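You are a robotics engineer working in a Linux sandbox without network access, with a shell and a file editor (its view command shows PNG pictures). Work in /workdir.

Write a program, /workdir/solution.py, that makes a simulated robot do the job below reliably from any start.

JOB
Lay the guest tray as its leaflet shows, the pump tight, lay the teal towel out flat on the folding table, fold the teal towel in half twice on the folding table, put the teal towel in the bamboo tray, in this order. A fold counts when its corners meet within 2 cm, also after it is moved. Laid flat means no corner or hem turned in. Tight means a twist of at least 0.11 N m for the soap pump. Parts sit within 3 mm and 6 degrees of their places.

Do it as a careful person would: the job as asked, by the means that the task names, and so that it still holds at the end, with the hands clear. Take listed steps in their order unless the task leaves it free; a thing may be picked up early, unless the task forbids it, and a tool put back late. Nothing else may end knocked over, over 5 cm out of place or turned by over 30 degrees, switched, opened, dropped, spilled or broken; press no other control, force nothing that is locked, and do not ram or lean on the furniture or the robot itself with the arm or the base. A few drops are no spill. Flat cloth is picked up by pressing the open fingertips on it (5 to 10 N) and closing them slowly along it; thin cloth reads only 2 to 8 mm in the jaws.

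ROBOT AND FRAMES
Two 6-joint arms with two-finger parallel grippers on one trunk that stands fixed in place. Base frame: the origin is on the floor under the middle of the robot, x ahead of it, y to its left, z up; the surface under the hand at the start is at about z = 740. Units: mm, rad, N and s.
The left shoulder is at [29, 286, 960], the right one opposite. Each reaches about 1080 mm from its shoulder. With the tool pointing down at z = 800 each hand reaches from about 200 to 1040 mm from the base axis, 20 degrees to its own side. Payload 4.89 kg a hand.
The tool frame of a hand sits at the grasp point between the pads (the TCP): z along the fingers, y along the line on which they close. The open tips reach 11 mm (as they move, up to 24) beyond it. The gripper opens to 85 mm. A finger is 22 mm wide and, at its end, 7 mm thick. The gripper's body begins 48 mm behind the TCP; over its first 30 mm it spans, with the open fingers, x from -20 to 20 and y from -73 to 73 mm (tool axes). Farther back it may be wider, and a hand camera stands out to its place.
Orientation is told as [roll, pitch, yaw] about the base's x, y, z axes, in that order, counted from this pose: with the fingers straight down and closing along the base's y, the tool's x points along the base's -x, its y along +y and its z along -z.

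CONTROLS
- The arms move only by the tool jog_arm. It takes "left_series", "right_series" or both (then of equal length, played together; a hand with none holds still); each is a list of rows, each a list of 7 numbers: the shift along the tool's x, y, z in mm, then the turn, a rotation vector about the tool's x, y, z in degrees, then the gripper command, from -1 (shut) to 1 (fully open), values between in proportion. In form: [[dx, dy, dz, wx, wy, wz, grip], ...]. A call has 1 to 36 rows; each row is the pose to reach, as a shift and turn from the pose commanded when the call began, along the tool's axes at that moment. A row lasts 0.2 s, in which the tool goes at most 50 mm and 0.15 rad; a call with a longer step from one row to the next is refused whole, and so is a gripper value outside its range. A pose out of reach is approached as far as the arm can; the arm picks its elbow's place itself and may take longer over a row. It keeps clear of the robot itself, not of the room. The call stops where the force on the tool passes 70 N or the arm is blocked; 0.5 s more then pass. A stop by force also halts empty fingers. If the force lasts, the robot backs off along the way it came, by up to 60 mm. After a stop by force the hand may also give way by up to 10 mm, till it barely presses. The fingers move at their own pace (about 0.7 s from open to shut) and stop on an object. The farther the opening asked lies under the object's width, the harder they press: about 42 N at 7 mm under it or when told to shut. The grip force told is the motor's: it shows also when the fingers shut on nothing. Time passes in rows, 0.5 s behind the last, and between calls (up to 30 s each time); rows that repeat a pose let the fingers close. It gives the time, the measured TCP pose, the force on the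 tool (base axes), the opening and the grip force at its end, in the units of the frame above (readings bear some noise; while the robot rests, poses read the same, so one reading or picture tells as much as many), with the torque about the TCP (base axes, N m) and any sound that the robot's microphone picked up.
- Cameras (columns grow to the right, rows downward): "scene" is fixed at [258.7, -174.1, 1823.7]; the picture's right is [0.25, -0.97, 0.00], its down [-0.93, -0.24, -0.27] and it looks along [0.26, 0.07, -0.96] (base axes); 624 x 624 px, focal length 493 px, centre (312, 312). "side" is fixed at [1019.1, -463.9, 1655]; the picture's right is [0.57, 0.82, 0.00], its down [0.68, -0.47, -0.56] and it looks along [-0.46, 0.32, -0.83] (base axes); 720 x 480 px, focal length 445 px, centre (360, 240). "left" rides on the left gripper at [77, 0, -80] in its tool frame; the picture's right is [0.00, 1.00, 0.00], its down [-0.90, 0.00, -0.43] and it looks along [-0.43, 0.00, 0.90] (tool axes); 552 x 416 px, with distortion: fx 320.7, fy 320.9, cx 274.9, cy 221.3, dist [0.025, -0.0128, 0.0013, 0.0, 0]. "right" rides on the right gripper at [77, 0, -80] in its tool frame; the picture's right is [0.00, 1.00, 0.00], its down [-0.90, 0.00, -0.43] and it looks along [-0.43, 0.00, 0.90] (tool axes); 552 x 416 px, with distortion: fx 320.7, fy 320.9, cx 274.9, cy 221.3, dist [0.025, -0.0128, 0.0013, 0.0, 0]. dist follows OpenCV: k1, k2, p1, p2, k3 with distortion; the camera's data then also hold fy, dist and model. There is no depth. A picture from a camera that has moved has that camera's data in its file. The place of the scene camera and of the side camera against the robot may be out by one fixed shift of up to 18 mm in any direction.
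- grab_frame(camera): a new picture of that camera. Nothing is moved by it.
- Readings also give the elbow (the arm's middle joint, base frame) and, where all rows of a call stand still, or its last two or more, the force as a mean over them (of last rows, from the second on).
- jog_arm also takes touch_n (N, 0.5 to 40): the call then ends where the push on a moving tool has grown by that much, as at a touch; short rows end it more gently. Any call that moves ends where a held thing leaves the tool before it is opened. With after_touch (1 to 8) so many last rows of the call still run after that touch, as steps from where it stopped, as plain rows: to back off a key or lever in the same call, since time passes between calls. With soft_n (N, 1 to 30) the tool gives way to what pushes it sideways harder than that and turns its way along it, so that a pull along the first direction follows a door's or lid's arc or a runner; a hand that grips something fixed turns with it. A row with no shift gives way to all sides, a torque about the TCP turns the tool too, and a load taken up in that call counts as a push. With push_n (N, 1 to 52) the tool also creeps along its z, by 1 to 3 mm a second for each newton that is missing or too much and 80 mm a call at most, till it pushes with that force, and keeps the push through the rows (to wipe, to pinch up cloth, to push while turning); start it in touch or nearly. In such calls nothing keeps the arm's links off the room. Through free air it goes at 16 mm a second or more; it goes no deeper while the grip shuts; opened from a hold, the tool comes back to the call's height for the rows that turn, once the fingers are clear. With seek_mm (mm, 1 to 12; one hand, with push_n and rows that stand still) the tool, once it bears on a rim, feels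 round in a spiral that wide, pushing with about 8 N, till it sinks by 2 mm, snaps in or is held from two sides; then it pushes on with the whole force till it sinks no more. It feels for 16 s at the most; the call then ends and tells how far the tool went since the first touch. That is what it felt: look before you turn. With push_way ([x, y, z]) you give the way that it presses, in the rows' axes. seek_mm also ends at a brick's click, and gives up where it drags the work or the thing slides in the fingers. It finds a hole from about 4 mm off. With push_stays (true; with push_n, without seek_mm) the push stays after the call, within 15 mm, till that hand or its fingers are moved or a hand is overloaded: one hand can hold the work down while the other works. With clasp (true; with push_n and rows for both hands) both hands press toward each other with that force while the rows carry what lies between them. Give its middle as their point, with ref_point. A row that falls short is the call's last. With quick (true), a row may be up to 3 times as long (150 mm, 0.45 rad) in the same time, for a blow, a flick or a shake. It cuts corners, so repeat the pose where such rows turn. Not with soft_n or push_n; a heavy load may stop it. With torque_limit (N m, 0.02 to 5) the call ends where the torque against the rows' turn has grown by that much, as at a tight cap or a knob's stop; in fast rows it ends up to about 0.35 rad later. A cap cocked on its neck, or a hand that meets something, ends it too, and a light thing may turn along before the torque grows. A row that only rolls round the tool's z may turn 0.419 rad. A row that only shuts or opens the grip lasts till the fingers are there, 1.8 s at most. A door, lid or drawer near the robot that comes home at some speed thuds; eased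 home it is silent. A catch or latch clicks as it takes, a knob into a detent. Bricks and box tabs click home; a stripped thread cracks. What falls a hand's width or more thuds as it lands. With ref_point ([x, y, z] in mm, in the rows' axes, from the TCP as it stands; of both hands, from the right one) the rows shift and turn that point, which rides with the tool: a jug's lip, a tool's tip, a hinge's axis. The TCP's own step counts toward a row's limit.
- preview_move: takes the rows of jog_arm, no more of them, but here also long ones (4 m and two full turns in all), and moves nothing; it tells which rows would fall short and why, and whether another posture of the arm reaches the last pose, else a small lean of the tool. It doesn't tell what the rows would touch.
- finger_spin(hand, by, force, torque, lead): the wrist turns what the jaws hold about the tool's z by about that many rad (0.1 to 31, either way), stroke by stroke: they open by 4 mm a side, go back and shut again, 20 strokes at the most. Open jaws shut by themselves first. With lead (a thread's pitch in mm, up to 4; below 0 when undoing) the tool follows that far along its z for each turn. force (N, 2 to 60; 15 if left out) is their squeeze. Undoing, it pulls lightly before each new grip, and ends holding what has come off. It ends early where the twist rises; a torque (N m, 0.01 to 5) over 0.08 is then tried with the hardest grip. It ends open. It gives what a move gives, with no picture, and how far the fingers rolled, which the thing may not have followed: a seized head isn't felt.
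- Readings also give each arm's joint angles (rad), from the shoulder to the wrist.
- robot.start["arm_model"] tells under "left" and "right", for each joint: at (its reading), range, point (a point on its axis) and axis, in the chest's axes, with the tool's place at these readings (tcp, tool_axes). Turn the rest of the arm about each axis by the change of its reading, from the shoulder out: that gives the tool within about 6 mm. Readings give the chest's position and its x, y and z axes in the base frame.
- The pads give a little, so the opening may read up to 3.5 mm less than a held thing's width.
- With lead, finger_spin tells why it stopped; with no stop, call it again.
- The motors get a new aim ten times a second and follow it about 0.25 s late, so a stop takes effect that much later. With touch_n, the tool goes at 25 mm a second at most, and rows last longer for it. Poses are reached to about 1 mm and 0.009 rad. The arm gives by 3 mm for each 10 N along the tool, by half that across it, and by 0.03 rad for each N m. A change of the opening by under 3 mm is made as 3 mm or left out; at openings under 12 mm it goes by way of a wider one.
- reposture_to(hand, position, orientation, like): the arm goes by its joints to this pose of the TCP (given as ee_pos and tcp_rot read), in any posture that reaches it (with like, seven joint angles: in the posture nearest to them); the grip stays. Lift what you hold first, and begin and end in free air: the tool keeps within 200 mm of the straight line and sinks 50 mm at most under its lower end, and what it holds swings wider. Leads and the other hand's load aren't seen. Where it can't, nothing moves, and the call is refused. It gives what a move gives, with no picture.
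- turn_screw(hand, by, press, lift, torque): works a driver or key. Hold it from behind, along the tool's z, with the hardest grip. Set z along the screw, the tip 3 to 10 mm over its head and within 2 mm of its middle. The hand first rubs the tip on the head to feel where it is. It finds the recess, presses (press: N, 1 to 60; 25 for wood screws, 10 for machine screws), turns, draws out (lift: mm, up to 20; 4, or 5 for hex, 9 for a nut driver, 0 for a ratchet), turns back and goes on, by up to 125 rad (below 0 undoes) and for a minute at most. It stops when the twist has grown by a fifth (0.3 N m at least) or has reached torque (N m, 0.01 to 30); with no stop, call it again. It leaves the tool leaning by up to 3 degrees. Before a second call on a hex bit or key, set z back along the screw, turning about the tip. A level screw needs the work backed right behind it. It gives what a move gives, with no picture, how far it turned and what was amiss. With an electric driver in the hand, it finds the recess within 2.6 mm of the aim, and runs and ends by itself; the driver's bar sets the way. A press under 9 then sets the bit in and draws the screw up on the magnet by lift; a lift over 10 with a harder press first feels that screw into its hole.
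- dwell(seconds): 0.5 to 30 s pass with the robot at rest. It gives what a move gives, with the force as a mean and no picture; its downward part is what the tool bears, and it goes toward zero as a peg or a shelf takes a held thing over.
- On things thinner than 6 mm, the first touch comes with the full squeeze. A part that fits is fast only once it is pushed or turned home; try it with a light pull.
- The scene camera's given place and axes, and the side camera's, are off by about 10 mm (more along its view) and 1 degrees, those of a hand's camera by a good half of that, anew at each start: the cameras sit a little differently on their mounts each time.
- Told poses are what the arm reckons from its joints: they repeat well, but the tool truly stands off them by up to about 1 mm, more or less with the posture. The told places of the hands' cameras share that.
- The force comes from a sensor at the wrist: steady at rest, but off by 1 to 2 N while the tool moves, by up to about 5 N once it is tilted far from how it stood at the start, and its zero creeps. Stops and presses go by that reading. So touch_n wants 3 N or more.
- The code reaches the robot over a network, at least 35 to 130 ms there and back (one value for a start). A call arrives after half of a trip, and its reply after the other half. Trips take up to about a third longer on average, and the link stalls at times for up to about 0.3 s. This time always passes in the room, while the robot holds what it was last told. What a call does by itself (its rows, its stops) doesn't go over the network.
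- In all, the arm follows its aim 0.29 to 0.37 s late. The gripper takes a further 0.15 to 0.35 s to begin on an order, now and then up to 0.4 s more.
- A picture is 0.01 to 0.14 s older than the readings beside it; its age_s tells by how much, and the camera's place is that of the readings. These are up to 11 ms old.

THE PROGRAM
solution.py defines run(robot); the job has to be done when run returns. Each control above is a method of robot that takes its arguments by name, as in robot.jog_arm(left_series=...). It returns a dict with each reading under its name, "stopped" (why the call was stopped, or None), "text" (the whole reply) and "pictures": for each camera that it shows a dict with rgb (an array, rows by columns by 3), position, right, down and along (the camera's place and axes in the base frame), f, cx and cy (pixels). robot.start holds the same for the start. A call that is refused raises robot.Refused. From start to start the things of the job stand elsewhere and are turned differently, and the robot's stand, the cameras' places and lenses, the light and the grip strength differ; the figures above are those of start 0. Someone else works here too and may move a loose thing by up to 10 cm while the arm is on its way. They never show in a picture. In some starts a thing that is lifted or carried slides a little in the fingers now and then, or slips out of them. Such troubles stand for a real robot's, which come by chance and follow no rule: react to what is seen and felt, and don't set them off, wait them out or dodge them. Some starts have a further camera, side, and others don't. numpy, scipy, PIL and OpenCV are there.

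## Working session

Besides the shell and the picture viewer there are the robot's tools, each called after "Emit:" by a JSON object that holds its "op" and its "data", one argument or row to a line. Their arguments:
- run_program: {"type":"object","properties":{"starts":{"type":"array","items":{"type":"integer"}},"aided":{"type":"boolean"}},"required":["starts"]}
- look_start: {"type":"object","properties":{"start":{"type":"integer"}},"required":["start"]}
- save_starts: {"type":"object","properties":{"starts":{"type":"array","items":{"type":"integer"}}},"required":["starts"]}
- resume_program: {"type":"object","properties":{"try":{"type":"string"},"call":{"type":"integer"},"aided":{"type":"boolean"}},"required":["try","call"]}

Start 0 reads:
time_s: 0.0
left_ee_pos: [532.8, 173.4, 1074.4]
left_tcp_rot: [0.0, -0.002, 0.0]
left_wrist_force: [0.0, 0.0, 0.0]
left_ft_torque: [0.0, 0.0, 0.0]
left_gripper_width: 85.1
left_grasp_force: 0.0
left_joint angles: [0.227, 0.07, 0.0, 1.674, 1.745, 1.571, 0.227]
left_elbow: [87.7, 405.9, 1384.0]
right_ee_pos: [544.2, -278.9, 1040.4]
right_tcp_rot: [0.0, 0.0, 0.0]
right_wrist_force: [0.0, 0.0, 0.0]
right_ft_torque: [0.0, 0.0, 0.0]
right_gripper_width: 85.1
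right_grasp_force: 0.0
right_joint angles: [0.014, 0.019, 0.0, 1.817, 1.834, 1.571, 0.016]
right_elbow: [68.2, -413.0, 1385.1]
chest position: [-0.1, -0.0, 959.9]
chest axes: [[1.0, -0.0002, 0.0], [0.0002, 1.0, 0.0], [0.0, 0.0, 1.0]]
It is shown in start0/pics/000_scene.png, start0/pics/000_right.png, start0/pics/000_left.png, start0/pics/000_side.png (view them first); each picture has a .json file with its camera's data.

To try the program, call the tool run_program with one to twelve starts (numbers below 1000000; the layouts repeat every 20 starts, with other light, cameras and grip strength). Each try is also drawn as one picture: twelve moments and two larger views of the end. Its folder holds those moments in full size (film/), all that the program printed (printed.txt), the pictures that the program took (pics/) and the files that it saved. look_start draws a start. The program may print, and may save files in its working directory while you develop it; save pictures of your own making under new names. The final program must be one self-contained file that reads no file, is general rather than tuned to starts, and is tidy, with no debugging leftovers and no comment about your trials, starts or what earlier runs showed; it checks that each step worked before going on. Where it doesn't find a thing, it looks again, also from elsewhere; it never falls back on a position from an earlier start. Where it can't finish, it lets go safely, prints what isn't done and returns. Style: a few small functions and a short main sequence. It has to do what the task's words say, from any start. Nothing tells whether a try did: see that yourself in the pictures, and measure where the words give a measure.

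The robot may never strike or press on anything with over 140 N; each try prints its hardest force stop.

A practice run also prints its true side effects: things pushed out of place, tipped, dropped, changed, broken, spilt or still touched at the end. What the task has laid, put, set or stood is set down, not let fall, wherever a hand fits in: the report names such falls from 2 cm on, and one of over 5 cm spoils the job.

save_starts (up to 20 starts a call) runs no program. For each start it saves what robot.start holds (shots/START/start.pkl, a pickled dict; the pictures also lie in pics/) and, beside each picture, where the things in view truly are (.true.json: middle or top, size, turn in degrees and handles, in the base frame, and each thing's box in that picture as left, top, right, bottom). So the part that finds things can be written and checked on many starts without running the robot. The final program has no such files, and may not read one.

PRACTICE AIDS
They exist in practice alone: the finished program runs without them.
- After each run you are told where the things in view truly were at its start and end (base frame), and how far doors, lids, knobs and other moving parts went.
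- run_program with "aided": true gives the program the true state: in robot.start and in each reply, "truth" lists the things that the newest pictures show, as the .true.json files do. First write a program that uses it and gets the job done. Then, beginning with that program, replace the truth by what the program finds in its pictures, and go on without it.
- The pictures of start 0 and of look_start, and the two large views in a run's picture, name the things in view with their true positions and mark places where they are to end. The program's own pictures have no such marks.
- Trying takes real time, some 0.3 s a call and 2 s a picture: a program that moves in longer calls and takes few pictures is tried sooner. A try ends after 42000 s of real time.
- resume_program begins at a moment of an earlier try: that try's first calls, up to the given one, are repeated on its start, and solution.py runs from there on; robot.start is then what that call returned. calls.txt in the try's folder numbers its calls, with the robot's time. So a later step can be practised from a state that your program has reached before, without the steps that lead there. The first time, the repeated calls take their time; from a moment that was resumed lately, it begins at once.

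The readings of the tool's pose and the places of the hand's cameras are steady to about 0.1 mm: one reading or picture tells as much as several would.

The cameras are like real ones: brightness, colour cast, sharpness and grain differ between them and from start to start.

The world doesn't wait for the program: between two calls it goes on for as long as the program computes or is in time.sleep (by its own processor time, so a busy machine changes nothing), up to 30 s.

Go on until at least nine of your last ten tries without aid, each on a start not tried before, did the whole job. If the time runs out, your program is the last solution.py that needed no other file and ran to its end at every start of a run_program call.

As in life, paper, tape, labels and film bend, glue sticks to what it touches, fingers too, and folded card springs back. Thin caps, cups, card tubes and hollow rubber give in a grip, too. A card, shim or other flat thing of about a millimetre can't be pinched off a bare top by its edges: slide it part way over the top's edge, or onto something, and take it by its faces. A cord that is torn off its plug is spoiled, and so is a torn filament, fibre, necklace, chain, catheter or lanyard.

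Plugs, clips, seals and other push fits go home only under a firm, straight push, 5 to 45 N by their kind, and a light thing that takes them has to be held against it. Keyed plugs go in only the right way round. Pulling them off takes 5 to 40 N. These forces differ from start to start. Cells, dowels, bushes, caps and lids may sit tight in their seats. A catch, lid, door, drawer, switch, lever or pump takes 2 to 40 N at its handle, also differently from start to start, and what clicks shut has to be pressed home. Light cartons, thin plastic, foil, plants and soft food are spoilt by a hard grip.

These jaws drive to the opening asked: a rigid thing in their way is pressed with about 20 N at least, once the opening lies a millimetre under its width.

```bash
cd /workdir; ls -laR . | head -50; cat start0/pics/*.json; nproc; free -g; python3 -V; pip list 2>/dev/null
```

```text
.:
total 16
drwxr-xr-x  4 agent agent 4096 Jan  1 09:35 .
drwxr-xr-x 22 root  root  4096 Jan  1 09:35 ..
drwxr-xr-x  2 agent agent 4096 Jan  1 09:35 pics
drwxr-xr-x  3 agent agent 4096 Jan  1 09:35 start0

./pics:
total 8
drwxr-xr-x 2 agent agent 4096 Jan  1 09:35 .
drwxr-xr-x 4 agent agent 4096 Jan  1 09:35 ..

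./start0:
total 12
drwxr-xr-x 3 agent agent 4096 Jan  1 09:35 .
drwxr-xr-x 4 agent agent 4096 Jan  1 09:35 ..
drwxr-xr-x 2 agent agent 4096 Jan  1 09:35 pics

./start0/pics:
total 1764
drwxr-xr-x 2 agent agent   4096 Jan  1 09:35 .
drwxr-xr-x 3 agent agent   4096 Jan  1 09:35 ..
-rw-r--r-- 1 agent agent    266 Jan  1  1970 000_left.json
-rw-r--r-- 1 agent agent 334421 Jan  1  1970 000_left.png
-rw-r--r-- 1 agent agent    268 Jan  1  1970 000_right.json
-rw-r--r-- 1 agent agent 328674 Jan  1  1970 000_right.png
-rw-r--r-- 1 agent agent    195 Jan  1  1970 000_scene.json
-rw-r--r-- 1 agent agent 561933 Jan  1  1970 000_scene.png
-rw-r--r-- 1 agent agent    196 Jan  1  1970 000_side.json
-rw-r--r-- 1 agent agent 544770 Jan  1  1970 000_side.png
{"position": [456.1, 173.9, 1154.8], "right": [0.0004, 1.0, 0.0014], "down": [0.9026, -0.001, 0.4304], "along": [0.4304, 0.0011, -0.9026], "f": 320.7, "cx": 274.9, "cy": 221.3, "fy": 320.9, "dist": [0.025, -0.0128, 0.0013, 0.0, 0], "model": "radial", "age_s": 0.077}{"position": [466.7, -279.3, 1121.6], "right": [0.0004, 1.0, 0.0011], "down": [0.9031, -0.0009, 0.4293], "along": [0.4293, 0.0009, -0.9031], "f": 320.7, "cx": 274.9, "cy": 221.3, "fy": 320.9, "dist": [0.025, -0.0128, 0.0013, 0.0, 0], "model": "radial", "age_s": 0.085}{"position": [258.7, -174.1, 1823.7], "right": [0.2518, -0.9678, 0.0], "down": [-0.9322, -0.2426, -0.2687], "along": [0.26, 0.0677, -0.9632], "f": 493.0, "cx": 312.0, "cy": 312.0, "age_s": 0.097}{"position": [1019.1, -463.9, 1655.0], "right": [0.5734, 0.8193, 0.0], "down": [0.6782, -0.4747, -0.561], "along": [-0.4596, 0.3217, -0.8278], "f": 444.9, "cx": 360.0, "cy": 240.0, "age_s": 0.089}2
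               total        used        free      shared  buff/cache   available
Mem:               3           0           3           0           0           3
Swap:              0           0           0
Python 3.13.15
```

View /workdir/start0/pics/000_scene.png

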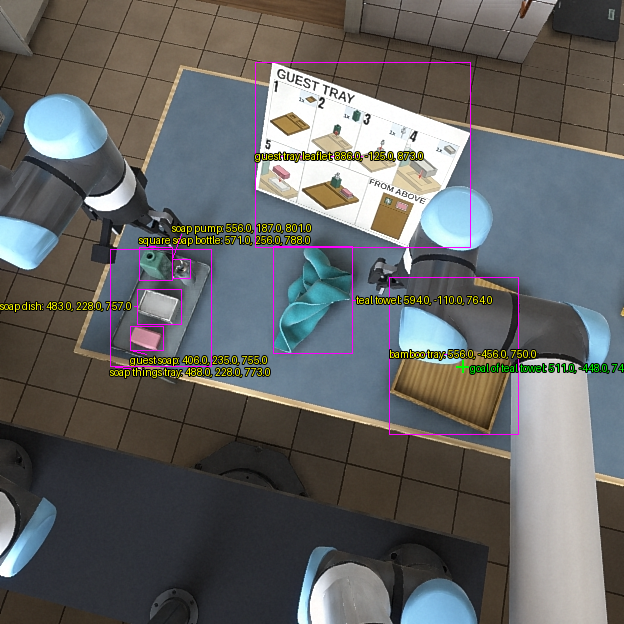

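View /workdir/start0/pics/000_right.png

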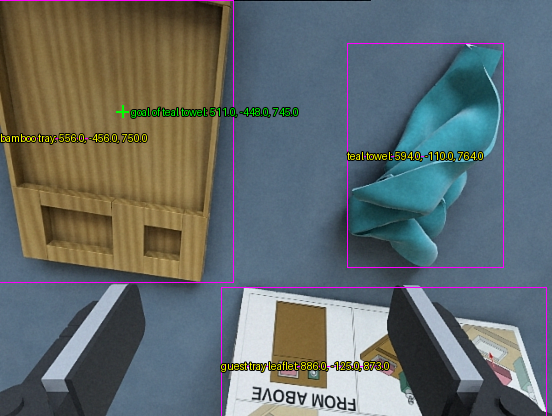

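View /workdir/start0/pics/000_left.png

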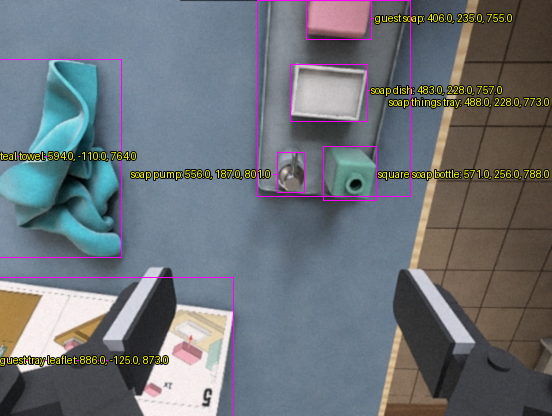

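View /workdir/start0/pics/000_side.png

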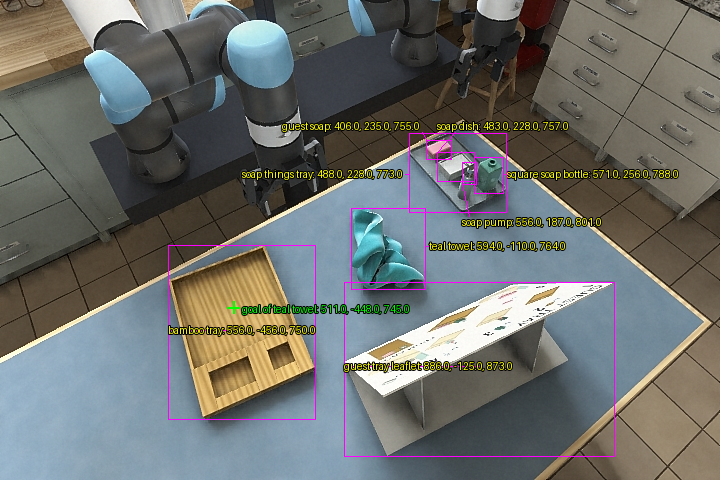

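Emit:
{"op": "save_starts", "data": {
  "starts": [0,1,2,3,4,5,6,7,8,9,10,11,12,13,14,15,16,17,18,19]
}}

```text
shots/0: start.pkl, pics/000_scene.true.json, pics/000_right.true.json, pics/000_left.true.json, pics/000_side.true.json
shots/1: start.pkl, pics/000_scene.true.json, pics/000_right.true.json, pics/000_left.true.json, pics/000_side.true.json
shots/2: start.pkl, pics/000_scene.true.json, pics/000_right.true.json, pics/000_left.true.json, pics/000_side.true.json
shots/3: start.pkl, pics/000_scene.true.json, pics/000_right.true.json, pics/000_left.true.json, pics/000_side.true.json
shots/4: start.pkl, pics/000_scene.true.json, pics/000_right.true.json, pics/000_left.true.json, pics/000_side.true.json
shots/5: start.pkl, pics/000_scene.true.json, pics/000_right.true.json, pics/000_left.true.json, pics/000_side.true.json
shots/6: start.pkl, pics/000_scene.true.json, pics/000_right.true.json, pics/000_left.true.json, pics/000_side.true.json
shots/7: start.pkl, pics/000_scene.true.json, pics/000_right.true.json, pics/000_left.true.json, pics/000_side.true.json
shots/8: start.pkl, pics/000_scene.true.json, pics/000_right.true.json, pics/000_left.true.json, pics/000_side.true.json
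shots/9: start.pkl, pics/000_scene.true.json, pics/000_right.true.json, pics/000_left.true.json, pics/000_side.true.json
shots/10: start.pkl, pics/000_scene.true.json, pics/000_right.true.json, pics/000_left.true.json, pics/000_side.true.json
shots/11: start.pkl, pics/000_scene.true.json, pics/000_right.true.json, pics/000_left.true.json, pics/000_side.true.json
shots/12: start.pkl, pics/000_scene.true.json, pics/000_right.true.json, pics/000_left.true.json, pics/000_side.true.json
shots/13: start.pkl, pics/000_scene.true.json, pics/000_right.true.json, pics/000_left.true.json, pics/000_side.true.json
shots/14: start.pkl, pics/000_scene.true.json, pics/000_right.true.json, pics/000_left.true.json, pics/000_side.true.json
shots/15: start.pkl, pics/000_scene.true.json, pics/000_right.true.json, pics/000_left.true.json, pics/000_side.true.json
shots/16: start.pkl, pics/000_scene.true.json, pics/000_right.true.json, pics/000_left.true.json, pics/000_side.true.json
shots/17: start.pkl, pics/000_scene.true.json, pics/000_right.true.json, pics/000_left.true.json, pics/000_side.true.json
shots/18: start.pkl, pics/000_scene.true.json, pics/000_right.true.json, pics/000_left.true.json, pics/000_side.true.json
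shots/19: start.pkl, pics/000_scene.true.json, pics/000_right.true.json, pics/000_left.true.json, pics/000_side.true.json
```

```bash
cd /workdir; ls shots/0 shots/0/pics; for f in shots/0/pics/*.true.json; do echo $f; cat $f; echo; done; python3 -c "
import pickle,pprint
d=pickle.load(open('shots/0/start.pkl','rb'))
for k,v in d.items():
    if k=='pictures':
        for c,p in v.items(): print(c,{a:(b if a!='rgb' else b.shape) for a,b in p.items()})
    else:
        print(k); pprint.pprint(v,width=200)
import numpy,scipy,cv2,PIL
print(numpy.__version__,scipy.__version__,cv2.__version__,PIL.__version__)
"; python3 -c "help('modules')" 2>/dev/null | tail -80
```

```text
shots/0:
pics
start.pkl

shots/0/pics:
000_left.json
000_left.png
000_left.true.json
000_right.json
000_right.png
000_right.true.json
000_scene.json
000_scene.png
000_scene.true.json
000_side.json
000_side.png
000_side.true.json
shots/0/pics/000_left.true.json
{"time_s": 0.0, "things": [{"name": "bamboo tray", "centre": [556.0, -456.0, 750.0], "size": [226.0, 324.0, 20.0], "yaw": -100.0, "tilt": 0, "foot_top_z": [740.0, 760.0]}, {"name": "square soap bottle", "centre": [571.0, 256.0, 788.0], "size": [44.0, 44.0, 88.0], "yaw": -95.0, "tilt": 0, "foot_top_z": [744.0, 832.0], "box": [323, 146, 376, 200]}, {"name": "soap dish", "centre": [483.0, 228.0, 757.0], "size": [80.0, 54.0, 27.0], "yaw": -95.0, "tilt": 0, "foot_top_z": [744.0, 771.0], "box": [290, 64, 367, 121]}, {"name": "guest soap", "centre": [406.0, 235.0, 755.0], "size": [64.0, 38.0, 22.0], "yaw": -95.0, "tilt": 0, "foot_top_z": [744.0, 766.0], "box": [306, 0, 371, 39]}, {"name": "soap pump", "centre": [556.0, 187.0, 801.0], "size": [30.0, 47.0, 94.0], "yaw": -95.0, "tilt": 0, "foot_top_z": [754.0, 848.0], "box": [277, 152, 304, 192]}, {"name":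 "teal towel", "centre": [594.0, -110.0, 764.0], "corners": [[705.0, -64.0, 754.0], [456.0, -43.0, 743.0], [451.0, -85.0, 755.0], [652.0, -179.0, 773.0]], "top_z": 813.0, "own_corners": [[611.0, -95.0, 743.0], [705.0, -64.0, 754.0], [593.0, -188.0, 782.0], [456.0, -43.0, 743.0]], "lies_open": 0.24, "box": [-11, 59, 121, 257]}, {"name": "folding table", "top": [740.0, -330.0, 740.0], "size": [1420.0, 780.0], "yaw": -90.0}, {"name": "bamboo tray", "top": [511.0, -448.0, 745.0], "size": [214.0, 220.0], "yaw": -100.0}, {"name": "soap things tray", "centre": [488.0, 228.0, 773.0], "size": [150.0, 250.0, 66.0], "yaw": -95.0, "tilt": 0, "foot_top_z": [740.0, 806.0], "box": [257, 0, 410, 196]}, {"name": "guest tray leaflet", "centre": [886.0, -125.0, 873.0], "size": [420.0, 193.0, 265.0], "yaw": -100.0, "tilt": 0, "foot_top_z": [740.0, 1005.0], "box": [-19, 277, 233, 444]}]}
shots/0/pics/000_right.true.json
{"time_s": 0.0, "things": [{"name": "bamboo tray", "centre": [556.0, -456.0, 750.0], "size": [226.0, 324.0, 20.0], "yaw": -100.0, "tilt": 0, "foot_top_z": [740.0, 760.0], "box": [-19, 0, 233, 282]}, {"name": "square soap bottle", "centre": [571.0, 256.0, 788.0], "size": [44.0, 44.0, 88.0], "yaw": -95.0, "tilt": 0, "foot_top_z": [744.0, 832.0]}, {"name": "soap dish", "centre": [483.0, 228.0, 757.0], "size": [80.0, 54.0, 27.0], "yaw": -95.0, "tilt": 0, "foot_top_z": [744.0, 771.0]}, {"name": "guest soap", "centre": [406.0, 235.0, 755.0], "size": [64.0, 38.0, 22.0], "yaw": -95.0, "tilt": 0, "foot_top_z": [744.0, 766.0]}, {"name": "soap pump", "centre": [556.0, 187.0, 801.0], "size": [30.0, 47.0, 94.0], "yaw": -95.0, "tilt": 0, "foot_top_z": [754.0, 848.0]}, {"name": "teal towel", "centre": [594.0, -110.0, 764.0], "corners": [[705.0, -64.0, 754.0], [456.0, -43.0, 743.0], [451.0,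 -85.0, 755.0], [652.0, -179.0, 773.0]], "top_z": 813.0, "own_corners": [[611.0, -95.0, 743.0], [705.0, -64.0, 754.0], [593.0, -188.0, 782.0], [456.0, -43.0, 743.0]], "lies_open": 0.24, "box": [347, 43, 503, 267]}, {"name": "folding table", "top": [740.0, -330.0, 740.0], "size": [1420.0, 780.0], "yaw": -90.0}, {"name": "bamboo tray", "top": [511.0, -448.0, 745.0], "size": [214.0, 220.0], "yaw": -100.0}, {"name": "soap things tray", "centre": [488.0, 228.0, 773.0], "size": [150.0, 250.0, 66.0], "yaw": -95.0, "tilt": 0, "foot_top_z": [740.0, 806.0]}, {"name": "guest tray leaflet", "centre": [886.0, -125.0, 873.0], "size": [420.0, 193.0, 265.0], "yaw": -100.0, "tilt": 0, "foot_top_z": [740.0, 1005.0], "box": [221, 287, 546, 444]}]}
shots/0/pics/000_scene.true.json
{"time_s": 0.0, "things": [{"name": "bamboo tray", "centre": [556.0, -456.0, 750.0], "size": [226.0, 324.0, 20.0], "yaw": -100.0, "tilt": 0, "foot_top_z": [740.0, 760.0], "box": [389, 277, 518, 434]}, {"name": "square soap bottle", "centre": [571.0, 256.0, 788.0], "size": [44.0, 44.0, 88.0], "yaw": -95.0, "tilt": 0, "foot_top_z": [744.0, 832.0], "box": [139, 247, 172, 280]}, {"name": "soap dish", "centre": [483.0, 228.0, 757.0], "size": [80.0, 54.0, 27.0], "yaw": -95.0, "tilt": 0, "foot_top_z": [744.0, 771.0], "box": [137, 289, 181, 324]}, {"name": "guest soap", "centre": [406.0, 235.0, 755.0], "size": [64.0, 38.0, 22.0], "yaw": -95.0, "tilt": 0, "foot_top_z": [744.0, 766.0], "box": [130, 326, 163, 350]}, {"name": "soap pump", "centre": [556.0, 187.0, 801.0], "size": [30.0, 47.0, 94.0], "yaw": -95.0, "tilt": 0, "foot_top_z": [754.0, 848.0], "box": [172, 259, 190, 278]}, {"name": "teal towel", "centre": [594.0, -110.0, 764.0], "corners": [[705.0, -64.0, 754.0], [456.0, -43.0, 743.0], [451.0, -85.0, 755.0], [652.0,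 -179.0, 773.0]], "top_z": 813.0, "own_corners": [[611.0, -95.0, 743.0], [705.0, -64.0, 754.0], [593.0, -188.0, 782.0], [456.0, -43.0, 743.0]], "lies_open": 0.24, "box": [273, 246, 352, 353]}, {"name": "folding table", "top": [740.0, -330.0, 740.0], "size": [1420.0, 780.0], "yaw": -90.0}, {"name": "bamboo tray", "top": [511.0, -448.0, 745.0], "size": [214.0, 220.0], "yaw": -100.0}, {"name": "soap things tray", "centre": [488.0, 228.0, 773.0], "size": [150.0, 250.0, 66.0], "yaw": -95.0, "tilt": 0, "foot_top_z": [740.0, 806.0], "box": [110, 249, 211, 366]}, {"name": "guest tray leaflet", "centre": [886.0, -125.0, 873.0], "size": [420.0, 193.0, 265.0], "yaw": -100.0, "tilt": 0, "foot_top_z": [740.0, 1005.0], "box": [255, 62, 470, 247]}]}
shots/0/pics/000_side.true.json
{"time_s": 0.0, "things": [{"name": "bamboo tray", "centre": [556.0, -456.0, 750.0], "size": [226.0, 324.0, 20.0], "yaw": -100.0, "tilt": 0, "foot_top_z": [740.0, 760.0], "box": [168, 245, 315, 419]}, {"name": "square soap bottle", "centre": [571.0, 256.0, 788.0], "size": [44.0, 44.0, 88.0], "yaw": -95.0, "tilt": 0, "foot_top_z": [744.0, 832.0], "box": [474, 157, 503, 193]}, {"name": "soap dish", "centre": [483.0, 228.0, 757.0], "size": [80.0, 54.0, 27.0], "yaw": -95.0, "tilt": 0, "foot_top_z": [744.0, 771.0], "box": [437, 152, 474, 181]}, {"name": "guest soap", "centre": [406.0, 235.0, 755.0], "size": [64.0, 38.0, 22.0], "yaw": -95.0, "tilt": 0, "foot_top_z": [744.0, 766.0], "box": [426, 140, 451, 159]}, {"name": "soap pump", "centre": [556.0, 187.0, 801.0], "size": [30.0, 47.0, 94.0], "yaw": -95.0, "tilt": 0, "foot_top_z": [754.0, 848.0], "box": [462, 162, 476, 184]}, {"name": "teal towel", "centre": [594.0, -110.0, 764.0], "corners": [[705.0, -64.0, 754.0], [456.0, -43.0, 743.0], [451.0, -85.0, 755.0], [652.0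, -179.0, 773.0]], "top_z": 813.0, "own_corners": [[611.0, -95.0, 743.0], [705.0, -64.0, 754.0], [593.0, -188.0, 782.0], [456.0, -43.0, 743.0]], "lies_open": 0.24, "box": [351, 208, 425, 289]}, {"name": "folding table", "top": [740.0, -330.0, 740.0], "size": [1420.0, 780.0], "yaw": -90.0}, {"name": "bamboo tray", "top": [511.0, -448.0, 745.0], "size": [214.0, 220.0], "yaw": -100.0}, {"name": "soap things tray", "centre": [488.0, 228.0, 773.0], "size": [150.0, 250.0, 66.0], "yaw": -95.0, "tilt": 0, "foot_top_z": [740.0, 806.0], "box": [409, 133, 506, 212]}, {"name": "guest tray leaflet", "centre": [886.0, -125.0, 873.0], "size": [420.0, 193.0, 265.0], "yaw": -100.0, "tilt": 0, "foot_top_z": [740.0, 1005.0], "box": [344, 282, 614, 456]}]}
stopped
None
text
('time_s: 0.0\n'
 'left_ee_pos: [532.8, 173.4, 1074.4]\n'
 'left_tcp_rot: [0.0, -0.002, 0.0]\n'
 'left_wrist_force: [0.0, 0.0, 0.0]\n'
 'left_ft_torque: [0.0, 0.0, 0.0]\n'
 'left_gripper_width: 85.1\n'
 'left_grasp_force: 0.0\n'
 'left_joint angles: [0.227, 0.07, 0.0, 1.674, 1.745, 1.571, 0.227]\n'
 'left_elbow: [87.7, 405.9, 1384.0]\n'
 'right_ee_pos: [544.2, -278.9, 1040.4]\n'
 'right_tcp_rot: [0.0, 0.0, 0.0]\n'
 'right_wrist_force: [0.0, 0.0, 0.0]\n'
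 'right_ft_torque: [0.0, 0.0, 0.0]\n'
 'right_gripper_width: 85.1\n'
 'right_grasp_force: 0.0\n'
 'right_joint angles: [0.014, 0.019, 0.0, 1.817, 1.834, 1.571, 0.016]\n'
 'right_elbow: [68.2, -413.0, 1385.1]\n'
 'chest position: [-0.1, -0.0, 959.9]\n'
 'chest axes: [[1.0, -0.0002, 0.0], [0.0002, 1.0, 0.0], [0.0, 0.0, 1.0]]')
time_s
0.0
left_ee_pos
[532.8, 173.4, 1074.4]
left_tcp_rot
[0.0, -0.002, 0.0]
left_wrist_force
[0.0, 0.0, 0.0]
left_ft_torque
[0.0, 0.0, 0.0]
left_gripper_width
85.1
left_grasp_force
0.0
left_joint angles
[0.227, 0.07, 0.0, 1.674, 1.745, 1.571, 0.227]
left_elbow
[87.7, 405.9, 1384.0]
right_ee_pos
[544.2, -278.9, 1040.4]
right_tcp_rot
[0.0, 0.0, 0.0]
right_wrist_force
[0.0, 0.0, 0.0]
right_ft_torque
[0.0, 0.0, 0.0]
right_gripper_width
85.1
right_grasp_force
0.0
right_joint angles
[0.014, 0.019, 0.0, 1.817, 1.834, 1.571, 0.016]
right_elbow
[68.2, -413.0, 1385.1]
chest position
[-0.1, -0.0, 959.9]
chest axes
[[1.0, -0.0002, 0.0], [0.0002, 1.0, 0.0], [0.0, 0.0, 1.0]]
scene {'position': array([ 258.7, -174.1, 1823.7]), 'right': array([ 0.2518, -0.9678,  0.    ]), 'down': array([-0.9322, -0.2426, -0.2687]), 'along': array([ 0.26  ,  0.0677, -0.9632]), 'f': 493.0, 'cx': 312.0, 'cy': 312.0, 'age_s': 0.097, 'rgb': (624, 624, 3)}
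right {'position': array([ 466.7, -279.3, 1121.6]), 'right': array([4.0e-04, 1.0e+00, 1.1e-03]), 'down': array([ 9.031e-01, -9.000e-04,  4.293e-01]), 'along': array([ 4.293e-01,  9.000e-04, -9.031e-01]), 'f': 320.7, 'cx': 274.9, 'cy': 221.3, 'fy': 320.9, 'dist': array([ 0.025 , -0.0128,  0.0013,  0.    ,  0.    ]), 'model': 'radial', 'age_s': 0.085, 'rgb': (416, 552, 3)}
left {'position': array([ 456.1,  173.9, 1154.8]), 'right': array([4.0e-04, 1.0e+00, 1.4e-03]), 'down': array([ 0.9026, -0.001 ,  0.4304]), 'along': array([ 0.4304,  0.0011, -0.9026]), 'f': 320.7, 'cx': 274.9, 'cy': 221.3, 'fy': 320.9, 'dist': array([ 0.025 , -0.0128,  0.0013,  0.    ,  0.    ]), 'model': 'radial', 'age_s': 0.077, 'rgb': (416, 552, 3)}
side {'position': array([1019.1, -463.9, 1655. ]), 'right': array([0.5734, 0.8193, 0.    ]), 'down': array([ 0.6782, -0.4747, -0.561 ]), 'along': array([-0.4596,  0.3217, -0.8278]), 'f': 444.9, 'cx': 360.0, 'cy': 240.0, 'age_s': 0.089, 'rgb': (480, 720, 3)}
arm_model
{'left': {'at': [0.22672, 0.06999, 0.0, 1.67412, 1.74498, 1.57097, 0.22619],
          'axis': [[0.0, 0.0, -1.0], [0.2247, 0.9744, 0.0], [0.0, 0.0, 0.0], [0.2247, 0.9744, 0.0], [-0.2247, -0.9744, 0.0], [0.9744, -0.2247, 0.0009], [-0.0009, 0.0, 1.0]],
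          'point': [[60.0, 420.0, 0.0], [29.0, 285.5, 0.0], [29.0, 285.5, 0.0], [87.4, 406.5, 424.0], [463.7, 319.7, 356.3], [435.1, 196.0, 356.3], [532.7, 173.5, 256.4]],
          'range': [[-2.96706, 2.96706], [-1.65806, 1.95477], [0.0, 0.0], [0.03491, 2.86234], [-1.15192, 4.76475], [-2.96706, 2.96706], [-3.05433, 3.05433]],
          'slides': [False, False, False, False, False, False, False],
          'tcp': [532.8, 173.5, 114.4],
          'tool_axes': [[-1.0, 0.0005, -0.0009], [0.0005, 1.0, 0.0], [0.0009, 0.0, -1.0]]},
 'right': {'at': [0.01466, 0.01833, 0.0, 1.81671, 1.83504, 1.57097, 0.01518],
           'axis': [[0.0, 0.0, 1.0], [-0.0147, 0.9999, 0.0], [0.0, 0.0, 0.0], [-0.0147, 0.9999, 0.0], [0.0147, -0.9999, 0.0], [-0.9999, -0.0147, 0.0001], [-0.0001, -0.0003, -1.0]],
           'point': [[60.0, -420.0, 0.0], [58.0, -282.0, 0.0], [58.0, -282.0, 0.0], [67.7, -412.9, 424.9], [446.1, -407.3, 322.5], [444.2, -280.3, 322.5], [544.2, -278.9, 222.5]],
           'range': [[-2.96706, 2.96706], [-1.65806, 1.95477], [0.0, 0.0], [0.03491, 2.86234], [-1.15192, 4.76475], [-2.96706, 2.96706], [-3.05433, 3.05433]],
           'slides': [False, False, False, False, False, False, False],
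           'tcp': [544.2, -278.9, 80.5],
           'tool_axes': [[-1.0, 0.0004, 0.0001], [0.0004, 1.0, -0.0003], [-0.0001, -0.0003, -1.0]]}}
2.3.5 1.16.1 4.12.0 12.3.0
__future__          _string             fileinput           resource
__hello__           _strptime           fnmatch             rlcompleter
__phello__          _struct             fractions           robot_link
_abc                _suggestions        fsspec              runpy
_aix_support        _symtable           ftplib              sched
_android_support    _sysconfig          functools           scipy
_apple_support      _sysconfigdata__linux_x86_64-linux-gnu gc                  secrets
_ast                _testbuffer         genericpath         select
_asyncio            _testcapi           getopt              selectors
_bisect             _testclinic         getpass             shelve
_blake2             _testclinic_limited gettext             shlex
_bz2                _testexternalinspection glfw                shutil
_codecs             _testimportmultiple glob                signal
_codecs_cn          _testinternalcapi   graphlib            site
_codecs_hk          _testlimitedcapi    grp                 smtplib
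_codecs_iso2022     _testmultiphase     gzip                socket
_codecs_jp          _testsinglephase    hashlib             socketserver
_codecs_kr          _thread             heapq               sqlite3
_codecs_tw          _threading_local    hmac                sre_compile
_collections        _tokenize           html                sre_constants
_collections_abc    _tracemalloc        http                sre_parse
_colorize           _typing             idlelib             ssl
_compat_pickle      _uuid               imaplib             stat
_compression        _warnings           importlib           statistics
_contextvars        _weakref            importlib_resources string
_csv                _weakrefset         inspect             stringprep
_ctypes             _xxtestfuzz         io                  struct
_ctypes_test        _zoneinfo           ipaddress           subprocess
_curses             abc                 itertools           symtable
_curses_panel       absl                json                sys
_datetime           antigravity         keyword             sysconfig
_dbm                argparse            linecache           syslog
_decimal            array               locale              tabnanny
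_elementtree        ast                 logging             tarfile
_functools          asyncio             lzma                tempfile
_gdbm               atexit              mailbox             termios
_hashlib            base64              marshal             test
_heapq              bdb                 math                textwrap
_imp                binascii            mimetypes           this
_interpchannels     bisect              mmap                threading
_interpqueues       builtins            modulefinder        time
_interpreters       bz2                 mujoco              timeit
_io                 cProfile            multiprocessing     tkinter
_ios_support        calendar            netrc               token
_json               cmath               ntpath              tokenize
_locale             cmd                 nturl2path          tomllib
_lsprof             code                numbers             trace
_lzma               codecs              numpy               traceback
_markupbase         codeop              opcode              tracemalloc
_md5                collections         operator            tty
_multibytecodec     colorsys            optparse            turtle
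_multiprocessing    compileall          os                  turtledemo
_opcode             concurrent          pathlib             types
_opcode_metadata    configparser        pdb                 typing
_operator           contextlib          pickle              typing_extensions
_osx_support        contextvars         pickletools         unicodedata
_pickle             copy                pkgutil             unittest
_posixshmem         copyreg             platform            urllib
_posixsubprocess    csv                 plistlib            uuid
_py_abc             ctypes              poplib              venv
_pydatetime         curses              posix               warnings
_pydecimal          cv2                 posixpath           wave
_pyio               dataclasses         pprint              weakref
_pylong             datetime            profile             webbrowser
_pyrepl             dbm                 pstats              wsgiref
_queue              decimal             pty                 xml
_random             difflib             pwd                 xmlrpc
_sha1               dis                 py_compile          xxlimited
_sha2               doctest             pyclbr              xxlimited_35
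_sha3               email               pydoc               xxsubtype
_signal             encodings           pydoc_data          zipapp
_sitebuiltins       ensurepip           pyexpat             zipfile
_socket             enum                queue               zipimport
_sqlite3            errno               quopri              zipp
_sre                etils               random              zlib
_ssl                faulthandler        re                  zoneinfo

Enter any module name to get more help.  Or, type "modules spam" to search
for modules whose name or summary contain the string "spam".
```

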